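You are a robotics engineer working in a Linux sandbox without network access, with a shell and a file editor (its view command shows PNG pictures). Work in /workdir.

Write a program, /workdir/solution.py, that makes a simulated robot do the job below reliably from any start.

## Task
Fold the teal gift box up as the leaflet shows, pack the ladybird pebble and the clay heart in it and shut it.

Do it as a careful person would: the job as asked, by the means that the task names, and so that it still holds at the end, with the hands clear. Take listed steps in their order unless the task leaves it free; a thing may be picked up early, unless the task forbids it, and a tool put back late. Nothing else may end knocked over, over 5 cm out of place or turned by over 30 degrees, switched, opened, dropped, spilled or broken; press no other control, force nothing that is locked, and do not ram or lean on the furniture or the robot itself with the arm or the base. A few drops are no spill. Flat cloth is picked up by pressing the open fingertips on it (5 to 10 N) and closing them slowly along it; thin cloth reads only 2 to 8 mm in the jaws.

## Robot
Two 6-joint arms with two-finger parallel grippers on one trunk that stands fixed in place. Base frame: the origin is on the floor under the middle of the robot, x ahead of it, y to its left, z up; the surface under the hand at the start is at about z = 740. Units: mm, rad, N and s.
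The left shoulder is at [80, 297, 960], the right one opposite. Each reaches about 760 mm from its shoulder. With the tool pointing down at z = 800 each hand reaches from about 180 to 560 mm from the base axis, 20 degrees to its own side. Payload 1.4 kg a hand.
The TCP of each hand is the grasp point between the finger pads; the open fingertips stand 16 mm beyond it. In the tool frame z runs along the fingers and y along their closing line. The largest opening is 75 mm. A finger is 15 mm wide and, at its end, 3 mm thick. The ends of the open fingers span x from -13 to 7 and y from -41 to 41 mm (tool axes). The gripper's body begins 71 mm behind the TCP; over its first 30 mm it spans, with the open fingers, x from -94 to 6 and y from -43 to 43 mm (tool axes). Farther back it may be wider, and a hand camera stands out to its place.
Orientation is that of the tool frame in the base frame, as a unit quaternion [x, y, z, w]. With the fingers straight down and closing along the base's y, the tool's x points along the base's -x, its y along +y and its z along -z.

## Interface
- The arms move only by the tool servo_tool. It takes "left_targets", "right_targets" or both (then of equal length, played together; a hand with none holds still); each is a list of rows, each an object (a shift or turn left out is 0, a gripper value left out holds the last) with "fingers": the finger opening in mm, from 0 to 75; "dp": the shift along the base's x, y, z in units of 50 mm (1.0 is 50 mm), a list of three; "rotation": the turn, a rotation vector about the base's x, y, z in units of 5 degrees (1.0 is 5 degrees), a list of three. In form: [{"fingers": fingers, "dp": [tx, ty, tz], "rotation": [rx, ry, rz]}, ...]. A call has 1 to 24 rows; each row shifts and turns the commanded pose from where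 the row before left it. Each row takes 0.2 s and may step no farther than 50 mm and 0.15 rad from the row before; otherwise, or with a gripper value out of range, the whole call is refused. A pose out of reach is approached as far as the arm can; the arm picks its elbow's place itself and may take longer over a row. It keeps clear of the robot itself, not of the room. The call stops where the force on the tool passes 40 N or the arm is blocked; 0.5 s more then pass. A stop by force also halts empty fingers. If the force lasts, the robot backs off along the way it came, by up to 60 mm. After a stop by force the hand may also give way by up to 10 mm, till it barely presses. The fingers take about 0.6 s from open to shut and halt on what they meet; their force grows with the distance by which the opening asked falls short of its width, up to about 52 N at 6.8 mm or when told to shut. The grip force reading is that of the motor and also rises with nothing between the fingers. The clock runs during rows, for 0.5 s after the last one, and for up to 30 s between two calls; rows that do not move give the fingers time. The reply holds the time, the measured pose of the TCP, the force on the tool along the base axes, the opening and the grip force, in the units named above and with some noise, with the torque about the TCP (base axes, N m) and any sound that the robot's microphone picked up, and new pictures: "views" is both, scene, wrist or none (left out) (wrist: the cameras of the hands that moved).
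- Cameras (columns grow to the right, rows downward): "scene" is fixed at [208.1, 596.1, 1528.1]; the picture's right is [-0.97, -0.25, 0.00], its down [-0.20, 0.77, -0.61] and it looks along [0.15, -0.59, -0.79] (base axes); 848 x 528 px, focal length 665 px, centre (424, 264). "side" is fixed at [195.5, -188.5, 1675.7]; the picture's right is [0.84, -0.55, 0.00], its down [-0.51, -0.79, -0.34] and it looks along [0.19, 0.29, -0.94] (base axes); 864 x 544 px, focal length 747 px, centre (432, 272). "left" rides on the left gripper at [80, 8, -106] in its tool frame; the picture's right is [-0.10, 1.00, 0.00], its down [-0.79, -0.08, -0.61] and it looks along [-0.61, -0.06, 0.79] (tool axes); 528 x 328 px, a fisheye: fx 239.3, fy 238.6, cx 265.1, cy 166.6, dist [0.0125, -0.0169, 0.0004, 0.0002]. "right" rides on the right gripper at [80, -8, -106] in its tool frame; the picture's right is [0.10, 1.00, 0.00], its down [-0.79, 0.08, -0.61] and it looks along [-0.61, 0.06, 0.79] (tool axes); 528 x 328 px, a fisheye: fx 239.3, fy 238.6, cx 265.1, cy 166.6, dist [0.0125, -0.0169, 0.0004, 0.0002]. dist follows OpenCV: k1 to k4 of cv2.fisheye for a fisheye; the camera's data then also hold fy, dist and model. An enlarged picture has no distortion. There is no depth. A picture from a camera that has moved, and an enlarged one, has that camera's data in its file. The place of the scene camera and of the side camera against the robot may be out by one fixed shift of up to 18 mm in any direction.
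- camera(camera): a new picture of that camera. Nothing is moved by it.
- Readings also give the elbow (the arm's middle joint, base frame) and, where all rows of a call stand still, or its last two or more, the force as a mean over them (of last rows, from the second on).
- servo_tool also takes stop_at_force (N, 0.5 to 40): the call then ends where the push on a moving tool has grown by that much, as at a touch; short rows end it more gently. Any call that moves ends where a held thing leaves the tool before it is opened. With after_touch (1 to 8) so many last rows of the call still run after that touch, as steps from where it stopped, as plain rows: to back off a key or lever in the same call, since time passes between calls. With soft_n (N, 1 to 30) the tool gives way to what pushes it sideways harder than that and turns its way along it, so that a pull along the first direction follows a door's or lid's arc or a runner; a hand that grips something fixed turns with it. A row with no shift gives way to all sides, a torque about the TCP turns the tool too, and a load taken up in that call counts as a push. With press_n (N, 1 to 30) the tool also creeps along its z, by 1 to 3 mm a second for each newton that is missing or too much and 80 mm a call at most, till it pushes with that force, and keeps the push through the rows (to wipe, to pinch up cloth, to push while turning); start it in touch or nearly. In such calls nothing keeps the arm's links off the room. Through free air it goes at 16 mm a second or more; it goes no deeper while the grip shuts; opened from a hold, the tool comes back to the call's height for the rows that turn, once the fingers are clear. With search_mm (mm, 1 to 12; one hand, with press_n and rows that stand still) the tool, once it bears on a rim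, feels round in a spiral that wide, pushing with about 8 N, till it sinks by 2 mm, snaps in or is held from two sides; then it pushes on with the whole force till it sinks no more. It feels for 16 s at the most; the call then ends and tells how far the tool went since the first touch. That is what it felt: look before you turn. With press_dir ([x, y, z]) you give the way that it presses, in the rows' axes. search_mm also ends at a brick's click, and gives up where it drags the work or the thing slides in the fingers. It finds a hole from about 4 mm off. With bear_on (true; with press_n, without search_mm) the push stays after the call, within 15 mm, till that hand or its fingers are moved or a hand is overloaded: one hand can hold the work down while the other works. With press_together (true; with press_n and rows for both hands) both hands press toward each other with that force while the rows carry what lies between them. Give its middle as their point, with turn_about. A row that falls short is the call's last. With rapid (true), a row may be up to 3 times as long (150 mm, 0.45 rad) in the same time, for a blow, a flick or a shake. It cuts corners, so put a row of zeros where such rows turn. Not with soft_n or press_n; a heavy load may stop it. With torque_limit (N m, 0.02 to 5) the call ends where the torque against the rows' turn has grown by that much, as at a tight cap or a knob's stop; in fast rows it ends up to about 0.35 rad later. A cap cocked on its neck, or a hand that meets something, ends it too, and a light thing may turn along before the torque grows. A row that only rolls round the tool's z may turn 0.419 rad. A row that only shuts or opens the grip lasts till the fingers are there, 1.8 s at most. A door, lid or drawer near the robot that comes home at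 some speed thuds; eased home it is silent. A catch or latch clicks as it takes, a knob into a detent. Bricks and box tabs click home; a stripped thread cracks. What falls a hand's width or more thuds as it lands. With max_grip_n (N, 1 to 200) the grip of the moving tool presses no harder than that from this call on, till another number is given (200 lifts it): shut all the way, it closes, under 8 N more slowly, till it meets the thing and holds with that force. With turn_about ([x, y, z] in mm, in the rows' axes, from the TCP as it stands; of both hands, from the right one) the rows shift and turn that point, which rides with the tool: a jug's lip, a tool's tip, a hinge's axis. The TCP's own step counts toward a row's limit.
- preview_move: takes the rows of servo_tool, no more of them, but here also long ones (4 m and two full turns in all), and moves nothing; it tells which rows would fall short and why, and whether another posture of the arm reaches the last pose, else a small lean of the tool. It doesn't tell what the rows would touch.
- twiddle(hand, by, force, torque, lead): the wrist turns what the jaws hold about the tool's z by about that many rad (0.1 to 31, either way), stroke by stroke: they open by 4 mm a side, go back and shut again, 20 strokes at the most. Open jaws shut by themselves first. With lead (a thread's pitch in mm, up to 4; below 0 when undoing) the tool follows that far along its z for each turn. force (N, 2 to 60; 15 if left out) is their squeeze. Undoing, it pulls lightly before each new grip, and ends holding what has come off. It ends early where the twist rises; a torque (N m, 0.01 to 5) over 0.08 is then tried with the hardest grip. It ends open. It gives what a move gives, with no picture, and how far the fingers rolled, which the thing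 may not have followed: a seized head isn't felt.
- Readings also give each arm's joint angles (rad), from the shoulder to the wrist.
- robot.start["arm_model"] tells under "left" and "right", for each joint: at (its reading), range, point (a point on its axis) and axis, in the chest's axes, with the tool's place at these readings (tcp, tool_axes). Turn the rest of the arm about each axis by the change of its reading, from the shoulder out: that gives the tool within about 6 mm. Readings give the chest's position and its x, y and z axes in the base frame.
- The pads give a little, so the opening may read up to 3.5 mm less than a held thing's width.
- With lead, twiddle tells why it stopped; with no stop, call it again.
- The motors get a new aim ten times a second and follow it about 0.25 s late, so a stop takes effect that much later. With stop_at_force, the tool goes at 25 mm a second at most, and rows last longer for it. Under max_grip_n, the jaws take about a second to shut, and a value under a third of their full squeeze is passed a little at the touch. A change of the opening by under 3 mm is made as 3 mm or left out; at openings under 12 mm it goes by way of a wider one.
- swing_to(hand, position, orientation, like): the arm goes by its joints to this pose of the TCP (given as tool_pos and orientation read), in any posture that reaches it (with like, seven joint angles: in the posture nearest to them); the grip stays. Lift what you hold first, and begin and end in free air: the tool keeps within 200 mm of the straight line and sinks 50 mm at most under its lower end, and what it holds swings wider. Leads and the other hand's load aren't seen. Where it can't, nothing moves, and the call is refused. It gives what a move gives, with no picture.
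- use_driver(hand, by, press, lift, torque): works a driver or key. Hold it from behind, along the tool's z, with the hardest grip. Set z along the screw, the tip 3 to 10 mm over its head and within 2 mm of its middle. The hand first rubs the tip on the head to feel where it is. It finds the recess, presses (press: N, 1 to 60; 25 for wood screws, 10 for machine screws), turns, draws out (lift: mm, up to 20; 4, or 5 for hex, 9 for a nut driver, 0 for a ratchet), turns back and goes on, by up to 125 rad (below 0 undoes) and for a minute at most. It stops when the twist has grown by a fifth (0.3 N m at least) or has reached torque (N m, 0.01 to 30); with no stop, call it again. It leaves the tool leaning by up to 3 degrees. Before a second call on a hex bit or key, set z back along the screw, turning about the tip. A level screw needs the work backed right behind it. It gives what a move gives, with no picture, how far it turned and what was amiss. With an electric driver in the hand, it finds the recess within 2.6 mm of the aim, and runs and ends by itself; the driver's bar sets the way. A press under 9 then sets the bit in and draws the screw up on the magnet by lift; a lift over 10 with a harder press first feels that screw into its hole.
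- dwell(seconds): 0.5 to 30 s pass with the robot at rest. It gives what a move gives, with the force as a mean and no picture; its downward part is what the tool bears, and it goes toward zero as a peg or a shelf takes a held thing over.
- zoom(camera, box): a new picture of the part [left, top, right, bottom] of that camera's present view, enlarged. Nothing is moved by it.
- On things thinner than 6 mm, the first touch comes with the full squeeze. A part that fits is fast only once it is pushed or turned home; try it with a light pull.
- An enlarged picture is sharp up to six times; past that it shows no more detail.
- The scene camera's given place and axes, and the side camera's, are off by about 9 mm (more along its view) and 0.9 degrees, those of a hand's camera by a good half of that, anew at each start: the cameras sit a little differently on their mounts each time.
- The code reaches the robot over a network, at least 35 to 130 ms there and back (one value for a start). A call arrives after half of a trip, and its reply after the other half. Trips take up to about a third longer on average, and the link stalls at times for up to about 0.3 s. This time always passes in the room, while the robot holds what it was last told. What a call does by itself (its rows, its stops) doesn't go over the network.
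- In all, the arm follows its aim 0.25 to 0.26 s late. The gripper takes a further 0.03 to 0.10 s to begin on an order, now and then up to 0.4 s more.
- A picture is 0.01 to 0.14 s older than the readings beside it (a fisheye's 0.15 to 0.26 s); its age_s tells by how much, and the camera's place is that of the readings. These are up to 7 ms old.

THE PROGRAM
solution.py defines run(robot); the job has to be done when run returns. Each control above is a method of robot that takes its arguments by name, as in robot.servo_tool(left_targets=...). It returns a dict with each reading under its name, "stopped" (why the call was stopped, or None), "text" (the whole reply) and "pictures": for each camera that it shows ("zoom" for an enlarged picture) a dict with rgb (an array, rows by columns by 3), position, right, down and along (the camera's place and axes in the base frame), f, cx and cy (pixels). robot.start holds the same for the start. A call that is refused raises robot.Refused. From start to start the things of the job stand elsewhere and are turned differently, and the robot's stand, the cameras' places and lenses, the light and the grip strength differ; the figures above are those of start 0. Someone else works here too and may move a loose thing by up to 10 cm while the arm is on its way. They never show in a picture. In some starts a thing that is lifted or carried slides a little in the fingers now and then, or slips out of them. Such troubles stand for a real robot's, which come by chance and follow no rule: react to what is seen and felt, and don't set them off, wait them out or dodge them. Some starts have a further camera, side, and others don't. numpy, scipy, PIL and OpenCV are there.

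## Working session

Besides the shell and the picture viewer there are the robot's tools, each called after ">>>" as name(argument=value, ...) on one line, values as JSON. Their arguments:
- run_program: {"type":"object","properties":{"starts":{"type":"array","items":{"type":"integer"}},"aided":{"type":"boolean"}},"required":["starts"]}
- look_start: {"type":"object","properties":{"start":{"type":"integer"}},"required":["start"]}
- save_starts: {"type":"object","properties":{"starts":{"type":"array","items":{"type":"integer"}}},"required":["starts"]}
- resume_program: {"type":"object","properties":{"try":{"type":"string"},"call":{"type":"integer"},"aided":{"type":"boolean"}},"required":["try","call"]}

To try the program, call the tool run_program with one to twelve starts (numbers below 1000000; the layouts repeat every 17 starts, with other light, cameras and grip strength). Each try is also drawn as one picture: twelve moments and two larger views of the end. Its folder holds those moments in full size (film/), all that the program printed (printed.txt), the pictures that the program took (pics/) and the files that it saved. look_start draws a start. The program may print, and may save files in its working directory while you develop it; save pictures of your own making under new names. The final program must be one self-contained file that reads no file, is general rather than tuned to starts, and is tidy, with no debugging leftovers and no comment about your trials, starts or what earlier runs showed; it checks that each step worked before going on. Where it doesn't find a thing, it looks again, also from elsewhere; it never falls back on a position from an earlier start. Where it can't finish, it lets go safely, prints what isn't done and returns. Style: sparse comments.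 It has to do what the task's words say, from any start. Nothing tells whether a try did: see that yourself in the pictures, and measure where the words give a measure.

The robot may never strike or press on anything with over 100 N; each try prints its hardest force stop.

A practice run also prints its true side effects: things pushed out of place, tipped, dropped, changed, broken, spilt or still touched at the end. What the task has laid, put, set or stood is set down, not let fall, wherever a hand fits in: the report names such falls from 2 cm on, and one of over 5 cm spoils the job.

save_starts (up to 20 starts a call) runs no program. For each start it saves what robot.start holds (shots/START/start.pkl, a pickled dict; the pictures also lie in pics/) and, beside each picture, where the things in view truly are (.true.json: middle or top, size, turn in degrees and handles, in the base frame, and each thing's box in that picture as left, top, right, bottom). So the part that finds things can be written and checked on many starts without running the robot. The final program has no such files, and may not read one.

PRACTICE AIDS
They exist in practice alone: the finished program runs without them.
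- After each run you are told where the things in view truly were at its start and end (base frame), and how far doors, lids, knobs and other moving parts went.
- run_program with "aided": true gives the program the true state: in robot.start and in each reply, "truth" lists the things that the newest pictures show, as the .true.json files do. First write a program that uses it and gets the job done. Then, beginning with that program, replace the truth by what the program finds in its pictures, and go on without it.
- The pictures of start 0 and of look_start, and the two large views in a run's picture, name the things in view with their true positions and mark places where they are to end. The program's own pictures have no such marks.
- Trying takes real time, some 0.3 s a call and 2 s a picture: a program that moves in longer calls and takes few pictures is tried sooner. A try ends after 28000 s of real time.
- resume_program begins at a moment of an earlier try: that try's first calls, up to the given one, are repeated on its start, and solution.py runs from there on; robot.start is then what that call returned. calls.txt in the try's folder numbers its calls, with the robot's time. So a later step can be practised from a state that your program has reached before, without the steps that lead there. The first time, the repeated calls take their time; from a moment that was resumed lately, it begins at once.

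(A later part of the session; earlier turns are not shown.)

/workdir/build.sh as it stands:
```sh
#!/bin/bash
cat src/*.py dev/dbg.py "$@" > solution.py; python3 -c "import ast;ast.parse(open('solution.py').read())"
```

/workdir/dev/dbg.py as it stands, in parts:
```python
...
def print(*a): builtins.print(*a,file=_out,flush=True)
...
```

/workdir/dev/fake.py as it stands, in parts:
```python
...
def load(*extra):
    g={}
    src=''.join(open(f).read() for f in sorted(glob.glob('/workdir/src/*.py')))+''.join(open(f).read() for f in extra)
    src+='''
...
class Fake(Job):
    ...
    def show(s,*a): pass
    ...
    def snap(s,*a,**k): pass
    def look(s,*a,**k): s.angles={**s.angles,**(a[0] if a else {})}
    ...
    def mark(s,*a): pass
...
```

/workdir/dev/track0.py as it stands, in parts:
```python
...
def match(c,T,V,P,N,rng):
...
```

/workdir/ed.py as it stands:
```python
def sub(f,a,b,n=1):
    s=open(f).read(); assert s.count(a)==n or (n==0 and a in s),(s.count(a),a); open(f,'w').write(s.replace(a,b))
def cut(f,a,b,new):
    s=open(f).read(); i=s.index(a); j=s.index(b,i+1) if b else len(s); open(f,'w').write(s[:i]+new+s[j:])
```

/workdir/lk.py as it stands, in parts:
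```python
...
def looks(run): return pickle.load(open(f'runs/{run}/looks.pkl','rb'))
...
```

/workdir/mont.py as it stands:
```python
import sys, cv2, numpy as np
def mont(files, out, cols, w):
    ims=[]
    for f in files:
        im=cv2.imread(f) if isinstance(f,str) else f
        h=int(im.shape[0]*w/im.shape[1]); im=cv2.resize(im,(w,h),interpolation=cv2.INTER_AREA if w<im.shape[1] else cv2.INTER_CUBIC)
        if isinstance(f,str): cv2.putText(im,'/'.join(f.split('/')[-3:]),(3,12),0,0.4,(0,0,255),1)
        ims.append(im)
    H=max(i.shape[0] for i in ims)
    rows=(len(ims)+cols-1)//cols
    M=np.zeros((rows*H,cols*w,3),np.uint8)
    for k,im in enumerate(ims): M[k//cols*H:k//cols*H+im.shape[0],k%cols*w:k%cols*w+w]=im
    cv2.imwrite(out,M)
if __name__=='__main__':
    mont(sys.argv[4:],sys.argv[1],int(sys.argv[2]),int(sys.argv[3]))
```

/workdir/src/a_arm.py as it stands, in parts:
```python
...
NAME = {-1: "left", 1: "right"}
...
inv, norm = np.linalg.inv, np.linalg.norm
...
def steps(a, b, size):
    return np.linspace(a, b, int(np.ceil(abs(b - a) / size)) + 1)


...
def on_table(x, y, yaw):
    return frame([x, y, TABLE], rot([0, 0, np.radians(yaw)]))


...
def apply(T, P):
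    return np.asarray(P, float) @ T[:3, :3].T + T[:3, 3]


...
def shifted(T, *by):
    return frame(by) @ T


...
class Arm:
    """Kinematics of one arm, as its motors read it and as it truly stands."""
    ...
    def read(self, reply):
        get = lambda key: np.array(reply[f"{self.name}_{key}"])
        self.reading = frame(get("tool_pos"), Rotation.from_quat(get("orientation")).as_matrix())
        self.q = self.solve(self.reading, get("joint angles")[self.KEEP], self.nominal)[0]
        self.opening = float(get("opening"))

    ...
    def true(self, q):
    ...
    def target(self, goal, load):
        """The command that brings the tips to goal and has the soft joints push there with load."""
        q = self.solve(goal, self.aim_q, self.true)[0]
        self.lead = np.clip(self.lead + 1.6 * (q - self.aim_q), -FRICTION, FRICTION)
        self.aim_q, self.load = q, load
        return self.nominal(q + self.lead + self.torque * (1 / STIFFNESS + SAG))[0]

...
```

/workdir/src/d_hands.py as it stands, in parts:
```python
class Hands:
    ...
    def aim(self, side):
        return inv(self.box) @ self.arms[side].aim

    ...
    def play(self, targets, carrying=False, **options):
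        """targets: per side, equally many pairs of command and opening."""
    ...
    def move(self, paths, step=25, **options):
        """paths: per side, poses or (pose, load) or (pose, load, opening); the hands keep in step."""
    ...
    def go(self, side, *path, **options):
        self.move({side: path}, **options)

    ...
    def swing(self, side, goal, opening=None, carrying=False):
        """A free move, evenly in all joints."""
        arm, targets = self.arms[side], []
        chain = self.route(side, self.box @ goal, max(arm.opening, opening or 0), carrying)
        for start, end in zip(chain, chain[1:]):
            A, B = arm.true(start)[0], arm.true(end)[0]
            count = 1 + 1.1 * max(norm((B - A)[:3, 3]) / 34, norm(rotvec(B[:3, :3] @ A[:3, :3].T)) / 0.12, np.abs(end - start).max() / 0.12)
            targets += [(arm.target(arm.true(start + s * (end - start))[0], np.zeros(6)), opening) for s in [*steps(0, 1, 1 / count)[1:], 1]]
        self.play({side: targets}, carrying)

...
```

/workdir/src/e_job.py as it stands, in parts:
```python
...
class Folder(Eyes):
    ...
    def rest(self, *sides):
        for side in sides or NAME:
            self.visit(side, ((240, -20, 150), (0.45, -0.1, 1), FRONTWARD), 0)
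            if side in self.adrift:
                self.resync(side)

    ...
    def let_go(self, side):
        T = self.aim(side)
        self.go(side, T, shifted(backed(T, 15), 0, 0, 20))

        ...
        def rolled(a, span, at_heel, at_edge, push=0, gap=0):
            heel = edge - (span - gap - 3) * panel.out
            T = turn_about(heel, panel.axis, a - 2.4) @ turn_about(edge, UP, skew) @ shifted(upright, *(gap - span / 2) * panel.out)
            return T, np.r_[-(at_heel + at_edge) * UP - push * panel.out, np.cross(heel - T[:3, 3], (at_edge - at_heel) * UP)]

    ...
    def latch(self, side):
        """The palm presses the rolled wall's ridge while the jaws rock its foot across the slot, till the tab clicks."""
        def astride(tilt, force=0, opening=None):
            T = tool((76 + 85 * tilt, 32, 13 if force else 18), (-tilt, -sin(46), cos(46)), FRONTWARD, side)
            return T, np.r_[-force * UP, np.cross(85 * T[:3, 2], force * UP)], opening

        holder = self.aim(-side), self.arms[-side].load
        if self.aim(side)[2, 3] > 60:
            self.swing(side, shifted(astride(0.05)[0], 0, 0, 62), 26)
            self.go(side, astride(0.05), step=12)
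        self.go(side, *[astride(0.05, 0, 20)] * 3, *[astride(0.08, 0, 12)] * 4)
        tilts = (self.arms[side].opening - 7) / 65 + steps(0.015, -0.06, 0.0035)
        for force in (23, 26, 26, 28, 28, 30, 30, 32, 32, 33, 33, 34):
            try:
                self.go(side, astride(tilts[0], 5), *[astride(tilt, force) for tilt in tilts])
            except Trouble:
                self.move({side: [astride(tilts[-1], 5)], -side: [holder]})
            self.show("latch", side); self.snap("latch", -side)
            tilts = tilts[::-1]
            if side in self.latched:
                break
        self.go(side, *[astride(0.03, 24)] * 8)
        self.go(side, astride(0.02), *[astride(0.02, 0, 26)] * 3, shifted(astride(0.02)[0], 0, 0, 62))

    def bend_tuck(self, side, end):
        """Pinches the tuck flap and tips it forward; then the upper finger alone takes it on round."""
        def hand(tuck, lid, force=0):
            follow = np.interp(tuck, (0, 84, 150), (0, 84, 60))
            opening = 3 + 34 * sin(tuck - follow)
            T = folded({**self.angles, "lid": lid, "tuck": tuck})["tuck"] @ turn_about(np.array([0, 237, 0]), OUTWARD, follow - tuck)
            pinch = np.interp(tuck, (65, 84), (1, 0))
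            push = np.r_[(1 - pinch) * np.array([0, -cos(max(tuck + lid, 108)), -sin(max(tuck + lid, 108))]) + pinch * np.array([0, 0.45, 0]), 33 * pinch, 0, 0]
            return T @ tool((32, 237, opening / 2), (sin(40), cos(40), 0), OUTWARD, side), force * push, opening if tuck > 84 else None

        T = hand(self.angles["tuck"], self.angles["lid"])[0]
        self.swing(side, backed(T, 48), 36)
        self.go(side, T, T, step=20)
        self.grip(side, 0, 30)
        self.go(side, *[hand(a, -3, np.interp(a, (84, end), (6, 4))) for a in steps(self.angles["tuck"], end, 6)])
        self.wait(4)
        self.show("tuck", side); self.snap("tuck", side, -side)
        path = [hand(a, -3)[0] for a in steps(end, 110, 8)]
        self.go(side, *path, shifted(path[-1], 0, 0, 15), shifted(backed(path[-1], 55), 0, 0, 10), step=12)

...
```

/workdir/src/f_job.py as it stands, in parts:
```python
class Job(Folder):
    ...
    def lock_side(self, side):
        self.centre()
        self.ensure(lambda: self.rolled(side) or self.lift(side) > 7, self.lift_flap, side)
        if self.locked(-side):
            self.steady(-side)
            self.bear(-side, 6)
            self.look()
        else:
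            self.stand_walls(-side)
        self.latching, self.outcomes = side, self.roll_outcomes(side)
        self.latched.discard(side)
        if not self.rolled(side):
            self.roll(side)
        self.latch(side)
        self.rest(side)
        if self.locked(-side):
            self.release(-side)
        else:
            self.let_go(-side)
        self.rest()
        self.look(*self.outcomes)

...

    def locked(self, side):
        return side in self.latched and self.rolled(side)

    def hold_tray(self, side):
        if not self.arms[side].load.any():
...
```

```bash
cd /workdir && cat > dump.py <<'E'
import pickle,sys
d,a,b=sys.argv[1],int(sys.argv[2]),int(sys.argv[3])
for e in pickle.load(open(f'runs/{d}/log.pkl','rb')):
    r=e['r']
    if a<=e['n']<=b and 'time' in r:
        print(e['n'],e['name'][:5],r['time'],*[f"| {h[0]} {r[h+'_tool_pos']} o{r[h+'_opening']} g{r[h+'_gripper_force']} F{[round(x) for x in r[h+'_wrist_force']]}" for h in (sys.argv[4:] or ('left','right'))],(r['stopped'] or '')[11:34])
E
python3 dump.py 111_start22 312 323; echo; python3 dump.py 111_start22 380 386; echo; python3 dump.py 111_start22 412 430; sed -n '420,424p' runs/111_start22/calls.txt | cut -c1-200; ls runs/111_start22/p3[12]* runs/111_start22/p4[123]*
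```

```text
313 servo 572.2 | l [419.2, 69.0, 805.6] o35.1 g0.1 F[-3, 0, 21] | r [407.2, -236.5, 784.9] o0.0 g43.2 F[0, 1, 2] 
314 servo 577.8 | l [419.2, 68.9, 805.7] o35.1 g0.1 F[-4, 0, 20] | r [434.0, -113.1, 863.4] o36.6 g0.1 F[-4, -2, 1] 
315 servo 582.0 | l [421.0, 68.4, 805.2] o35.1 g0.0 F[-2, 0, 20] | r [453.3, -55.8, 791.8] o28.1 g1.3 F[2, -2, 0] 
318 servo 584.9 | l [421.3, 68.4, 805.0] o35.5 g0.0 F[-2, 1, 18] | r [450.8, -62.5, 789.7] o13.7 g17.2 F[0, -1, 2] row 7 (right hand): the
319 servo 586.3 | l [421.3, 68.4, 805.0] o35.1 g0.0 F[-2, 1, 19] | r [450.2, -63.1, 788.5] o11.5 g22.0 F[-5, -7, 5] 
320 servo 589.9 | l [421.5, 68.3, 805.2] o35.5 g0.0 F[-1, 0, 18] | r [451.3, -63.9, 778.3] o12.2 g3.3 F[2, 0, 2] row 13 (right hand): th
321 servo 594.2 | l [422.0, 63.2, 816.4] o35.9 g0.0 F[0, 0, 3] | r [453.4, -61.9, 778.9] o11.8 g0.8 F[0, 0, 2] row 18 (right hand): th
322 servo 595.7 | l [433.1, 67.6, 804.5] o35.9 g0.1 F[0, -1, 24] | r [452.1, -60.0, 776.3] o11.8 g0.7 F[4, 2, 5] 

381 servo 727.7 | l [427.8, 77.8, 805.6] o35.5 g0.0 F[3, -1, 21] | r [447.2, -57.8, 842.7] o25.9 g0.0 F[-5, -3, 2] 
382 servo 729.6 | l [427.9, 77.8, 805.6] o35.5 g0.1 F[3, 0, 20] | r [445.9, -56.5, 780.3] o25.9 g0.0 F[-1, 0, 2] 
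383 servo 731.6 | l [427.9, 77.8, 805.6] o35.5 g0.0 F[3, -1, 20] | r [445.8, -58.0, 779.8] o12.2 g1.9 F[-2, -4, 1] 
384 servo 737.4 | l [428.5, 74.0, 817.2] o35.5 g0.0 F[0, 0, 1] | r [447.1, -56.9, 775.3] o11.8 g0.3 F[0, -1, 2] row 24 (right hand): th
385 servo 739.0 | l [427.8, 77.2, 805.3] o35.9 g0.3 F[1, 1, 25] | r [443.2, -57.0, 770.7] o11.8 g0.6 F[0, -1, 6] 

412 servo 814.8 | l [425.4, 73.7, 807.3] o35.9 g0.5 F[0, -1, 26] | r [438.9, -51.9, 754.8] o12.9 g6.4 F[-4, -2, 35] 
414 servo 820.0 | l [423.7, 68.8, 820.4] o35.5 g0.1 F[1, 0, 1] | r [452.3, -48.2, 772.3] o12.2 g0.9 F[1, 1, 4] row 23 (right hand): th
415 servo 821.7 | l [424.6, 74.7, 806.9] o35.9 g0.6 F[2, -1, 27] | r [452.3, -47.7, 773.0] o11.8 g0.1 F[5, 4, 6] 
417 servo 827.0 | l [423.3, 70.3, 817.5] o35.5 g0.0 F[0, 0, 1] | r [454.5, -45.4, 772.2] o11.8 g0.4 F[-1, -1, 6] row 23 (right hand): th
418 servo 828.7 | l [423.9, 74.1, 807.7] o35.9 g0.9 F[-2, -3, 25] | r [450.6, -46.2, 771.1] o11.8 g0.0 F[5, 2, 6] 
420 servo 831.8 | l [424.1, 74.1, 807.8] o35.9 g0.9 F[-2, -3, 26] | r [446.4, -47.4, 764.5] o11.8 g0.0 F[3, 5, 24] 
421 servo 834.9 | l [424.2, 78.8, 807.6] o35.9 g1.3 F[-1, 1, 27] | r [430.8, -53.0, 816.3] o26.3 g1.7 F[2, 3, -7] 
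422 servo 838.2 | l [407.0, 80.0, 766.3] o35.5 g0.0 F[1, 0, 1] | r [374.9, -158.9, 837.4] o8.5 g56.1 F[0, 0, 1] row 12 (left hand): the
423 servo 839.8 | l [409.4, 80.7, 763.2] o47.7 g0.1 F[1, 0, 0] | r [373.8, -158.2, 837.3] o8.5 g56.2 F[0, -1, 0] 
424 servo 841.3 | l [414.2, 114.2, 814.6] o47.7 g0.0 F[3, 0, -3] | r [374.5, -157.6, 837.2] o8.5 g56.2 F[2, 0, 0] 
425 servo 845.2 | l [382.9, 249.2, 896.9] o0.0 g43.4 F[3, 0, 0] | r [374.6, -157.6, 837.2] o8.5 g55.8 F[0, 0, 0] 
426 swing 846.0 | l [382.2, 248.7, 906.1] o0.0 g43.4 F[-4, -1, 0] | r [374.6, -157.6, 837.2] o8.5 g56.1 F[0, 0, 0] 
427 servo 847.6 | l [382.2, 248.7, 906.2] o0.0 g43.0 F[-3, -1, -1] | r [376.3, -157.4, 837.5] o20.7 g0.1 F[2, 0, 0] 
428 servo 849.1 | l [382.2, 248.7, 906.2] o0.0 g42.9 F[-4, 0, 0] | r [364.3, -155.7, 904.5] o20.7 g0.1 F[0, -1, -3] 
429 servo 851.3 | l [382.2, 248.8, 906.2] o0.0 g42.9 F[-3, -1, 0] | r [391.5, -243.1, 904.9] o0.0 g42.9 F[0, 0, -1] 
430 swing 852.2 | l [382.2, 248.7, 906.2] o0.0 g43.2 F[-4, 0, 0] | r [389.3, -244.8, 904.9] o0.0 g43.2 F[-2, 1, 0] 
420 831.8 s servo_tool
421 834.9 s servo_tool
422 838.2 s servo_tool
423 839.8 s servo_tool
424 841.3 s servo_tool
runs/111_start22/p312_stand_walls.jpg
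runs/111_start22/p316_roll.jpg
runs/111_start22/p317_roll.jpg
runs/111_start22/p323_latch.jpg
runs/111_start22/p326_latch.jpg
runs/111_start22/p329_latch.jpg
runs/111_start22/p410_latch.jpg
runs/111_start22/p413_latch.jpg
runs/111_start22/p416_latch.jpg
runs/111_start22/p419_latch.jpg
runs/111_start22/p436_recover.jpg
```

```bash
cd /workdir && grep -h MARK runs/111_start33/out.txt | tr '\n' ';'; echo; python3 dump.py 111_start33 378 388; echo; python3 dump.py 111_start27 126 133; echo;  python3 dump.py 111_start28 119 125; python3 sm.py 111_start27 'push|recover|prepare' 8; python3 sm.py 111_start28 'push|recover|prepare' 8; for s in 20 24 25; do python3 sm.py 111_start$s 'pebble|heart' 14; done
```

```text
MARK survey 82 t=108 cpu=14;MARK parked 124 t=185 cpu=18;MARK prepare 184 t=302 cpu=23;MARK back 221 t=371 cpu=25;MARK station 233 t=393 cpu=26;MARK flaps 269 t=445 cpu=28;MARK raise_walls 300 t=512 cpu=30;MARK turn_ears 359 t=637 cpu=38;MARK lockright 413 t=746 cpu=44;MARK lockleft 446 t=803 cpu=48;MARK lock_sides 446 t=803 cpu=48;MARK pack_items 494 t=881 cpu=51;MARK fold_lid 593 t=1064 cpu=62;MARK close 626 t=1120 cpu=65;
378 servo 674.8 | l [419.5, 63.1, 805.8] o35.5 g0.1 F[-2, 1, 21] | r [400.7, -242.5, 776.9] o0.0 g41.7 F[0, 0, 2] 
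379 servo 680.4 | l [419.5, 63.1, 805.8] o35.5 g0.1 F[-2, 1, 21] | r [431.0, -126.4, 848.5] o36.7 g0.1 F[-5, -2, 1] 
380 servo 684.5 | l [419.6, 63.1, 805.7] o35.5 g0.0 F[-2, 1, 20] | r [446.5, -81.4, 770.0] o26.3 g2.8 F[-5, -3, 4] 
383 servo 686.3 | l [419.6, 63.1, 805.7] o35.5 g0.0 F[-3, 1, 22] | r [447.4, -84.8, 770.1] o18.9 g6.0 F[-2, 0, 0] row 3 (right hand): the
384 servo 688.6 | l [419.8, 63.4, 805.7] o35.3 g0.0 F[-2, 2, 22] | r [449.8, -87.9, 771.3] o9.2 g36.9 F[0, -2, 0] row 7 (right hand): the
385 servo 689.7 | l [419.9, 63.5, 805.7] o35.3 g0.0 F[-2, 2, 21] | r [449.8, -87.8, 771.4] o9.4 g37.1 F[-4, -5, 5] 
386 servo 693.6 | l [421.2, 59.3, 815.5] o36.2 g0.0 F[0, 1, 1] | r [453.1, -87.9, 765.0] o12.2 g0.8 F[1, 3, -1] row 17 (right hand): th
387 servo 695.0 | l [420.8, 61.2, 804.7] o35.5 g0.1 F[-2, 2, 24] | r [449.5, -88.9, 761.0] o12.2 g0.3 F[1, 1, 7] 

126 servo 190.5 | l [390.8, 242.6, 906.5] o0.0 g36.6 F[4, 0, 0] | r [385.2, -251.7, 899.0] o0.0 g34.8 F[4, 0, 0] 
127 servo 191.8 | l [390.8, 242.6, 906.5] o0.0 g36.9 F[4, 1, 0] | r [385.2, -251.7, 899.0] o0.0 g35.2 F[4, -1, 0] 
128 servo 195.2 | l [479.3, 122.6, 793.6] o0.0 g36.6 F[3, -1, 1] | r [385.2, -251.7, 899.0] o0.0 g35.1 F[3, 1, 0] 
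129 servo 198.7 | l [479.8, 121.8, 793.5] o0.0 g36.4 F[0, 0, 0] | r [428.2, -160.8, 791.0] o0.0 g35.5 F[0, 0, 3] 
130 servo 200.3 | l [474.8, 123.4, 761.5] o0.0 g35.6 F[2, 0, 9] | r [426.9, -161.9, 759.7] o0.0 g35.2 F[2, 0, 10] 
131 servo 202.2 | l [408.6, 127.1, 761.5] o0.0 g0.0 F[0, 0, 0] | r [369.9, -154.8, 765.9] o0.0 g35.1 F[-4, -1, 2] row 7 (left hand): the 
132 servo 203.9 | l [406.7, 127.9, 761.3] o11.9 g0.1 F[0, 1, 2] | r [368.3, -155.4, 765.4] o0.0 g34.5 F[-3, -1, 2] 
133 servo 205.3 | l [396.6, 148.8, 822.2] o11.9 g0.0 F[0, 0, -2] | r [368.3, -155.5, 765.4] o0.0 g35.1 F[-2, -1, 2] 

119 servo 176.3 | l [375.3, 248.4, 903.8] o0.0 g43.3 F[1, 1, -1] | r [380.4, -241.8, 904.2] o0.0 g43.8 F[4, 0, 0] 
120 servo 179.8 | l [446.5, 239.2, 787.6] o0.0 g43.6 F[-1, 0, 1] | r [380.4, -241.8, 904.2] o0.0 g43.8 F[5, 0, 0] 
121 servo 183.2 | l [446.5, 239.3, 787.6] o0.0 g44.0 F[-1, 1, 2] | r [510.2, -124.4, 793.1] o0.0 g43.8 F[-6, -2, 0] 
122 servo 185.0 | l [443.8, 240.0, 757.2] o0.0 g44.3 F[-2, 1, 10] | r [507.6, -126.0, 759.9] o0.0 g43.4 F[-5, -1, 10] 
123 servo 188.5 | l [376.5, 137.3, 757.5] o0.0 g43.5 F[-1, -1, 0] | r [370.9, -236.6, 759.7] o0.0 g0.0 F[1, 1, 1] row 15 (right hand): th
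124 servo 190.1 | l [375.6, 138.0, 757.7] o12.0 g0.0 F[-1, 0, 0] | r [370.0, -237.5, 759.4] o0.0 g0.1 F[-1, 0, 1] 
125 servo 191.6 | l [367.5, 157.3, 822.1] o12.0 g0.1 F[0, -1, -3] | r [369.9, -237.6, 759.4] o0.0 g0.0 F[0, 0, 1] 
== runs/111_start27
169 push [ 391 -17 -202]
183 push [ 346 -16 -182]
195 push [ 330 -17 -157]
207 push [ 345 -32 -133]
219 push [ 363 -37 -101]
231 push [359 -45 -93]
280 push [401 -18 -93]
292 push [419 -19 -91]
== runs/111_start28
107 recover [491 52 -80]
117 prepare [491 52 -80]
137 recover [414 -39 -86]
149 push [391 -50 -89]
198 push [420 0.1 -89]
== runs/111_start20
86 ladybird pebble [ 291 338 -168] 751 0 err [-0.5 1.2] 7
trouble: the ladybird pebble wasn't caught
106 ladybird pebble [ 323 401 -165] 751 0 err [-1.4 1.6] 4
110 clay heart [ 395 -111 -32] 748 0 err [1. 0.4] -3
124 clay heart [ 522 -253 -7.7] 748 0 err [ 0.6 -0.1] 2
438 ladybird pebble [ 323 401 -165] 751 0 err [-1.5 1.5] 4
455 ladybird pebble 996
459 clay heart [ 522 -253 -7.7] 748 0 err [0.8 0.3] 2
476 clay heart 712
== runs/111_start24
86 ladybird pebble [ 283 250 -126] 751 0 err [-0.2 -0.3] 0
100 ladybird pebble [512 296 -30] 751 0 err [-1.4 0.5] 0
trouble: the clay heart isn't to be seen
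166 clay heart [ 285 -396 -104] 748 0 err [ 0.3 -1.6] 2
463 ladybird pebble [512 296 -30] 751 0 err [-1. 0.3] 0
480 ladybird pebble 616
484 clay heart [ 285 -396 -104] 748 0 err [-0.2 -1.4] 2
498 clay heart [ 474 -301 -13] 748 0 err [0.2 0.1] 1
515 clay heart 732
== runs/111_start25
86 ladybird pebble [ 426 141 -143] 751 0 err [-0.1 0.8] -7
110 ladybird pebble [ 421 139 -145] 751 0 err [-0.4 0.2] -5
124 ladybird pebble [ 500 221 -205] 751 0 err [-0.4 1.4] 175
128 clay heart [ 429 -340 17] 748 0 err [-0.2 0.1] 0
trouble: the clay heart wasn't caught
176 clay heart [ 348 -392 24] 748 0 err [-0.3 0.7] -1
516 ladybird pebble [ 500 221 -205] 751 0 err [-0.1 1.7] -173
533 ladybird pebble 716
537 clay heart [ 348 -392 24] 748 0 err [-0.4 0.3] -1
555 clay heart 916
```

```bash
cd /workdir && cat > t28.py <<'E'
import sys,re,pickle; sys.path.insert(0,'dev')
from fake import load
globals().update(load())
for d in sys.argv[1:]:
    L={e['n']:e for e in pickle.load(open(f'runs/{d}/log.pkl','rb'))}; K=pickle.load(open(f'runs/{d}/looks.pkl','rb'))
    import zlib,base64
    g={}; exec(open(f'runs/{d}/mark_survey.txt').read(),g); G=pickle.loads(zlib.decompress(base64.b64decode(g['STATE'])))['job']['G']
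    arms={}
    for h in NAME: arms[h]=Arm.__new__(Arm); vars(arms[h]).update(K[-1]['arms'][h])
    print(d)
    for l in open(f'runs/{d}/out.txt'):
        m=re.match(r'   # (\d+) latch (.)',l)
        if not m: continue
        n=int(m[1]); h=1 if m[2]=='R' else -1; a=arms[h]; a.read(L[n]['r'])
        if n>420 and d.endswith('22'): break
        t={x['name']:x for x in L[n+1]['r']['truth']}; b=t['teal gift box']; top=t.get(f'teal gift box {NAME[h]} wall top',{}).get('now')
        T=inv(G@on_table(*b['centre'][:2],b['yaw']))@a.pose
        print(' ',n,m[2],'tips',T[:3,3],'palm',apply(T,(5,0,-87)),'F',round(L[n]['r'][NAME[h]+'_wrist_force'][2]),top)
E
python3 t28.py 111_start22 111_start33 111_start27 111_start17
```

```text
111_start22
  322 R tips [77.5 29.4 14.9] palm [ 78.2 -37.9  70.1] F 5 62.6
  325 R tips [82.  19.   0.6] palm [ 78.3 -44.6  60. ] F 27 69.0
  328 R tips [80.4 22.   4.6] palm [ 80.5 -43.2  62.4] F 24 71.4
  331 R tips [81.5 18.  -0.5] palm [ 78.1 -45.5  59.2] F 30 71.6
  334 R tips [80.3 19.9  1.1] palm [ 80.5 -44.9  59.4] F 26 72.0
  337 R tips [81.3 16.7 -1.9] palm [ 78.1 -46.4  58.2] F 29 80.0
  340 R tips [80.1 18.2 -1.8] palm [ 80.2 -46.3  56.8] F 27 90.4
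  343 R tips [81.  16.7 -3.6] palm [ 77.7 -46.5  56.3] F 30 94.3
  346 R tips [81.  18.4 -2.5] palm [ 80.9 -45.8  56.5] F 28 94.0
  349 R tips [81.2 15.1 -4.4] palm [ 78.1 -47.3  56.3] F 32 94.3
  352 R tips [81.  17.  -3.1] palm [ 81.4 -46.6  56.5] F 29 94.0
  355 R tips [81.3 14.1 -5.2] palm [ 78.3 -48.1  55.8] F 33 94.0
  385 R tips [80.  25.2  9.5] palm [ 75.6 -39.8  67.4] F 6 92.2
  388 R tips [83.9 14.9 -3.9] palm [ 74.9 -46.7  57.1] F 28 94.6
  391 R tips [83.4 16.5 -1.7] palm [ 78.5 -46.6  58.2] F 27 93.9
  394 R tips [82.6 13.5 -4.4] palm [ 73.9 -48.   56.7] F 31 94.7
  397 R tips [82.7 16.2 -2.9] palm [ 78.3 -47.3  56.6] F 28 94.7
  400 R tips [82.2 13.1 -4.9] palm [ 74.  -49.   55.8] F 33 94.7
  403 R tips [82.6 15.3 -3.3] palm [ 77.4 -48.3  56. ] F 32 94.0
  406 R tips [83.1 12.3 -5.5] palm [ 75.  -49.4  55.5] F 35 95.1
  409 R tips [82.2 14.6 -4. ] palm [ 76.6 -48.7  55.7] F 33 93.9
  412 R tips [82.7 11.9 -6.3] palm [ 74.1 -49.6  54.9] F 35 94.8
  415 R tips [79.5 23.5 11.6] palm [ 76.8 -43.4  67.3] F 6 93.3
  418 R tips [80.8 22.   9.9] palm [ 75.1 -43.6  67. ] F 6 93.2
111_start33
  387 R tips [80.2 32.2 15. ] palm [ 78.8 -34.4  71.2] F 7 64.5
  390 R tips [85.3 22.4  3.1] palm [ 79.9 -40.6  63.1] F 31 69.4
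  394 R tips [86.3 26.4  7.2] palm [ 80.9 -39.2  64.4] F 25 72.2
  397 R tips [87.9 23.   3.4] palm [ 80.  -40.7  62.3] F 28 80.1
  400 R tips [86.  23.9  3.9] palm [ 81.5 -41.   61.9] F 26 82.7
  431 L tips [-81.   27.9   7.1] palm [-77.8 -38.2  63.8] F 18 81.1
111_start27
  444 R tips [78.5 31.2 14.6] palm [ 76.9 -35.7  70.4] F 6 67.8
  447 R tips [79.4 19.8  0.6] palm [ 75.  -43.4  60.5] F 27 69.3
  450 R tips [79.7 23.8  4. ] palm [ 76.6 -41.   62.2] F 25 88.1
  482 L tips [-78.9  30.4  16.6] palm [-77.3 -36.7  72.2] F 6 58.6
  485 L tips [-81.4  18.4   2.3] palm [-75.4 -45.1  61.7] F 27 69.5
  488 L tips [-82.5  22.6   5.6] palm [-78.6 -42.9  63. ] F 24 93.3
111_start17
  385 R tips [79.5 30.9  8.2] palm [ 74.2 -34.7  65.4] F 22 60.6
  388 R tips [82.9 27.1  1.7] palm [ 73.2 -36.8  60.2] F 26 69.4
  391 R tips [81.5 30.3  5.4] palm [ 76.1 -35.   62.8] F 26 69.1
  394 R tips [82.3 27.2  0.7] palm [ 73.4 -36.7  59.3] F 28 70.6
  397 R tips [83.7 28.4  1.6] palm [ 78.  -36.1  59.8] F 29 70.4
  400 R tips [83.6 26.7 -1.2] palm [ 73.6 -37.1  57.4] F 32 86.6
  431 L tips [-83.5  30.1   6.7] palm [-77.8 -36.   63.2] F 21 82.7
```

```bash
cd /workdir && python3 - <<'E'
from ed import *
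sub('src/d_hands.py','''        """A free move, evenly in all joints."""''','''        """A free move, evenly in all joints. The fingers close only at its end, so that they catch nothing."""''')
sub('src/d_hands.py','''            targets += [(arm.target(arm.true(start + s * (end - start))[0], np.zeros(6)), opening) for s in [*steps(0, 1, 1 / count)[1:], 1]]
        self.play({side: targets}, carrying)''','''            targets += [arm.target(arm.true(start + s * (end - start))[0], np.zeros(6)) for s in [*steps(0, 1, 1 / count)[1:], 1]]
        late = len(targets) - 3 if (opening or 0) < arm.opening else 0
        self.play({side: [(T, opening if k >= late else None) for k, T in enumerate(targets)]}, carrying)''')
cut('src/e_job.py','''        for force in (23, 26,''','    def bend_tuck','''        for force in self.FORCES:
            if side in self.latched:
                break
            try:
                self.go(side, *[astride(tilts[0], f) for f in steps(5, force, 3)], *[astride(tilt, force) for tilt in tilts])
            except Trouble:
                self.move({side: [astride(tilts[-1], 5)], -side: [holder]})
            self.show("latch", side); self.snap("latch", -side)
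            tilts = tilts[::-1]
        self.go(side, *[astride(0.03, f) for f in (*steps(12, self.LAST, 3), *[self.LAST] * 6)])
        self.go(side, astride(0.02), *[astride(0.02, 0, 38)] * 3, shifted(astride(0.02)[0], 0, -8, 80))

''')
sub('src/e_job.py','''        holder = self.aim(-side), self.arms[-side].load
''','''        holder = self.aim(-side), 0.7 * np.r_[0, 0, self.arms[-side].load[2]]
''')
sub('src/f_job.py','''        self.latch(side)
        self.rest(side)
''','''        self.latch(side)
''')
sub('src/f_job.py','''        self.latched.discard(side)
        if not self.rolled(side):
''','''        if not self.rolled(side):
            self.latched.discard(side)
''')
sub('src/f_job.py','''            self.let_go(-side)
        self.rest()
        self.look(*self.outcomes)''','''            self.let_go(-side)
        self.rest(side, -side)
        self.look(*self.outcomes)''')
sub('src/f_job.py','''
    def locked(self, side):
        return side in self.latched and self.rolled(side)
''','')
sub('src/f_job.py','rolled(s','locked(s',0)
E
cat > dev/x2.py <<'E'
def main(j):
    j.FORCES=(20,); j.LAST=18
    j.lock_side(1); j.mark('a')
    j.FORCES=(23, 26, 26, 28, 28, 30, 30, 32, 32, 33); j.LAST=25
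    j.lock_side(1)
    j.FORCES=(); j.LAST=16
    j.lock_side(-1); j.mark('b')
    j.FORCES=(23, 26, 26, 28, 28, 30, 30, 32, 32, 33); j.LAST=25
    j.lock_side(-1)
    j.lock_side(1)
E
./build.sh runs/111_start33/mark_turn_ears.txt dev/x2.py
```

```text
(no output)
```

>>> resume_program(try="111_start33", call=359, aided=true)

```text
start 33: the program ran to its end; ended at 859 s after 100 calls; force stops 0; side effects: gift box right side is still touched; gift box right roll is still touched; gift box right inner is still touched; picture: runs/112_start33/film.png
truly, at the start (base frame, mm): teal gift box middle [510.0, 73.0, 741.0], turned 116.0 degrees; ladybird pebble middle [507.0, 266.0, 751.0], turned 7.0 degrees; teal gift box inside top [506.0, 71.0, 743.0], turned 116.0 degrees; clay heart middle [466.0, -190.0, 748.0], turned -73.0 degrees; white one-by-four window frame middle [422.0, -493.0, 761.0], turned 93.0 degrees; black one-by-two brick middle [418.0, -574.0, 752.0], turned -88.0 degrees; orange three-by-eight building plate middle [499.0, -525.0, 745.0], turned 89.0 degrees; pink two-by-three brick middle [574.0, -485.0, 752.0], turned -88.0 degrees; pink two-by-three brick middle [573.0, -563.0, 752.0], turned 89.0 degrees; mercury ball middle [473.0, 663.0, 773.0], turned -170.0 degrees; light blue two-by-four brick middle [637.0, -494.0, 752.0], turned -87.0 degrees; teal gift box right inner wall middle [431.0, 235.0, 741.0], turned to -0.0 degrees (shut 90.0, open 0.0); white two-by-three brick middle [639.0, -580.0, 752.0], turned 93.0 degrees; teal gift box left lid wing middle [410.0, -81.0, 741.0], turned to 0.0 degrees (shut 90.0, open 0.0); teal gift box right wall top middle [445.0, 206.0, 741.0], turned to -0.0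 degrees (shut 90.0, open 0.0)
truly, at the end (base frame, mm): teal gift box middle [280.0, -233.0, 814.0], turned -27.0 degrees; ladybird pebble middle [524.0, 301.0, 751.0], turned -30.0 degrees; teal gift box inside top [283.0, -231.0, 812.0], turned -27.0 degrees; clay heart middle [508.0, -309.0, 748.0], turned -14.0 degrees; teal gift box right outer wall middle [354.0, -271.0, 892.0], turned to -2.3 degrees (shut 90.0, open 0.0); teal gift box right wall top middle [375.0, -284.0, 915.0], turned to -4.3 degrees (shut 90.0, open 0.0); teal gift box right inner wall middle [386.0, -266.0, 938.0], turned to 68.8 degrees (shut 90.0, open 0.0); teal gift box right back ear middle [363.0, -217.0, 863.0], turned to 83.1 degrees (shut 90.0, open 0.0); teal gift box right front ear middle [304.0, -239.0, 905.0], turned to 87.8 degrees (shut 90.0, open 0.0); teal gift box right lid wing middle [409.0, -148.0, 869.0], turned to 0.3 degrees (shut 90.0, open 0.0); teal gift box back wall middle [326.0, -190.0, 791.0], turned to 69.3 degrees (shut 90.0, open 0.0); teal gift box front wall middle [236.0, -224.0, 859.0], turned to 73.5 degrees (shut 90.0, open 0.0); teal gift box lid middle [349.0, -117.0, 804.0], turned to -5.1 degrees (shut 90.0, open 0.0); teal gift box left front ear middle [202.0, -189.0, 796.0], turned to 98.5 degrees (shut 90.0, open 0.0); teal gift box left back ear middle [256.0, -164.0, 747.0], turned to 77.8 degrees (shut 90.0, open 0.0); teal gift box tuck flap middle [373.0, -48.0, 814.0], turned to 0.0 degrees (shut 90.0, open 0.0)
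truly, parts that move: teal gift box right inner wall turns from 90 (shut) to 0 (open) degrees: -0 at the start, -0 to 137.7 on the way, 68.8 at the end; teal gift box left lid wing turns from 90 (shut) to 0 (open) degrees: 0 at the start, -8.8 to 0 on the way, -1 at the end; teal gift box right wall top turns from 90 (shut) to 0 (open) degrees: -0 at the start, -4.3 to 65.2 on the way, -4.3 at the end; teal gift box right back ear turns from 90 (shut) to 0 (open) degrees: 0 at the start, -0.8 to 165.6 on the way, 83.1 at the end; teal gift box right outer wall turns from 90 (shut) to 0 (open) degrees: -0 at the start, -2.3 to 90.4 on the way, -2.3 at the end; teal gift box right lid wing turns from 90 (shut) to 0 (open) degrees: 0 at the start, 0 to 3.5 on the way, 0.3 at the end; teal gift box right front ear turns from 90 (shut) to 0 (open) degrees: -0 at the start, -0 to 172 on the way, 87.8 at the end; teal gift box back wall turns from 90 (shut) to 0 (open) degrees: -0 at the start, -0 to 93 on the way, 69.3 at the end
```

```bash
cd /workdir; python3 sm.py 112 . 50
```

```text
== runs/112_start33
371 stand_walls [422 -0.8 -89] | feR=5
378 stand_walls [421 -0.7 -90 ] front=90 back=91 feL=102 iL=20 | back=-2 lid=3 beL=4 feR=5
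383 roll [423, -6.0] -91 0 feL=102 tR=16 iR=138
389 latch [425, -7.0] -90 0 feL=102 tR=62 iR=116
400 lock_side [424 -1.2 -88] iL=20 oR=52 tR=36 iR=74
405 stand_walls [424 -1.2 -88] iL=20 tR=36
412 stand_walls [424 -1. -88] front=91 back=91 iL=20 | beL=5
416 roll [439, 5.0, 748] -85 5 front=92 back=92 feL=117 beL=110 wL=-8 oL=5 feR=100 beR=135 oR=74 iR=119
 >> 418 the right forearm leant on something, up to 8 N
420 latch [443, 8.0] -87 0 front=84 feL=112 feR=96 beR=96 oR=81 tR=8 iR=112
 >> 422 the right forearm leant on something, up to 5 N
423 latch [444, 8.0] -87 0 front=85 back=87 feL=113 feR=95 beR=96 oR=83 tR=8 iR=112
 >> 424 the right forearm leant on something, up to 7 N
426 latch [445, 8.0] -88 0 front=85 back=87 feL=116 oR=80 tR=9 iR=113
 >> 428 the right forearm leant on something, up to 6 N
429 latch [446, 8.0] -88 0 front=86 back=88 feL=117 oR=81 tR=8 iR=115
 >> 430 the right forearm leant on something, up to 7 N
432 latch [446, 8.0] -89 0 front=86 feL=120 beL=99 oR=80 tR=7 iR=115
 >> 434 the right forearm leant on something, up to 7 N
435 latch [447, 8.0] -89 0 front=86 feL=121 beL=100 oR=81 iR=120
 >> 436 the right forearm leant on something, up to 6 N
438 latch [448, 8.0] -89 0 front=86 feL=123 beL=101 oR=80 iR=118
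 >> 440 the right forearm leant on something, up to 9 N
441 latch [448, 8.0] -90 0 front=87 feL=124 beL=102 oR=81 iR=120
 >> 442 the right forearm leant on something, up to 7 N
444 latch [448, 8.0] -90 0 front=87 feL=126 beL=103 oR=79 iR=118
 >> 446 the right forearm leant on something, up to 6 N
447 latch [449, 8.0] -90 0 front=87 feL=127 beL=104 oR=80 iR=119
 >> 448 the right forearm leant on something, up to 5 N
459 lock_side [ 282 -229 -26] tilt 64 front=74 back=69 lid=-5 feL=98 beL=78 beR=83 tR=-4 iR=69 | err [ 142 -130 -62] front=17 back=20 lid=7 beL=18 oR=53 tR=39 iR=7 sh 0.0
TROUBLE the box isn't to be made out
```

```bash
cd /workdir && python3 dump.py 112_start33 412 420; grep ' # 41' runs/112_start33/out.txt | cut -c1-150; ls runs/112_start33/*.jpg | tr '\n' ' '; rm -f v/m.png; python3 mont.py v/m.png 2 640 runs/112_start33/p412*.jpg runs/112_start33/p415*.jpg runs/112_start33/p416*.jpg runs/112_start33/p420*.jpg
```

```text
413 servo 736.7 | l [420.9, 64.5, 805.6] o34.9 g0.1 F[-2, 0, 21] | r [415.8, -155.6, 823.2] o0.0 g41.9 F[2, -1, -2] 
414 servo 742.1 | l [428.6, 70.4, 805.7] o35.5 g0.0 F[-2, 4, 20] | r [462.6, -63.5, 795.7] o54.9 g54.1 F[-11, -16, 15] 
417 servo 744.1 | l [429.4, 72.6, 806.1] o35.5 g0.0 F[1, 4, 20] | r [465.3, -59.0, 801.8] o55.1 g54.2 F[-12, -14, 18] 
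418 servo 749.5 | l [434.6, 69.9, 805.8] o35.5 g0.1 F[0, 2, 20] | r [463.1, -81.6, 764.2] o57.8 g45.7 F[-6, 6, 28] 
419 servo 752.7 | l [434.5, 69.6, 805.8] o35.3 g0.1 F[0, 2, 19] | r [463.8, -83.3, 765.1] o57.8 g44.7 F[-4, 7, 26] 
   # 414 roll R p [53.9 44.5 50.6] err [-20.1  12.5  32.6] F [ 15.4 -11.4  15.1] o 54.9 g 54.1
   # 419 latch R p [80.9 43.9 18.3] err [-52.9  11.9   5.3] F [-7.5 -3.6 25.5] o 57.8 g 44.7
runs/112_start33/p371_stand_walls.jpg runs/112_start33/p378_stand_walls.jpg runs/112_start33/p382_roll.jpg runs/112_start33/p383_roll.jpg runs/112_start33/p389_latch.jpg runs/112_start33/p400_lock_side.jpg runs/112_start33/p405_stand_walls.jpg runs/112_start33/p412_stand_walls.jpg runs/112_start33/p415_roll.jpg runs/112_start33/p416_roll.jpg runs/112_start33/p420_latch.jpg runs/112_start33/p423_latch.jpg runs/112_start33/p426_latch.jpg runs/112_start33/p429_latch.jpg runs/112_start33/p432_latch.jpg runs/112_start33/p435_latch.jpg runs/112_start33/p438_latch.jpg runs/112_start33/p441_latch.jpg runs/112_start33/p444_latch.jpg runs/112_start33/p447_latch.jpg runs/112_start33/p459_lock_side.jpg 
```

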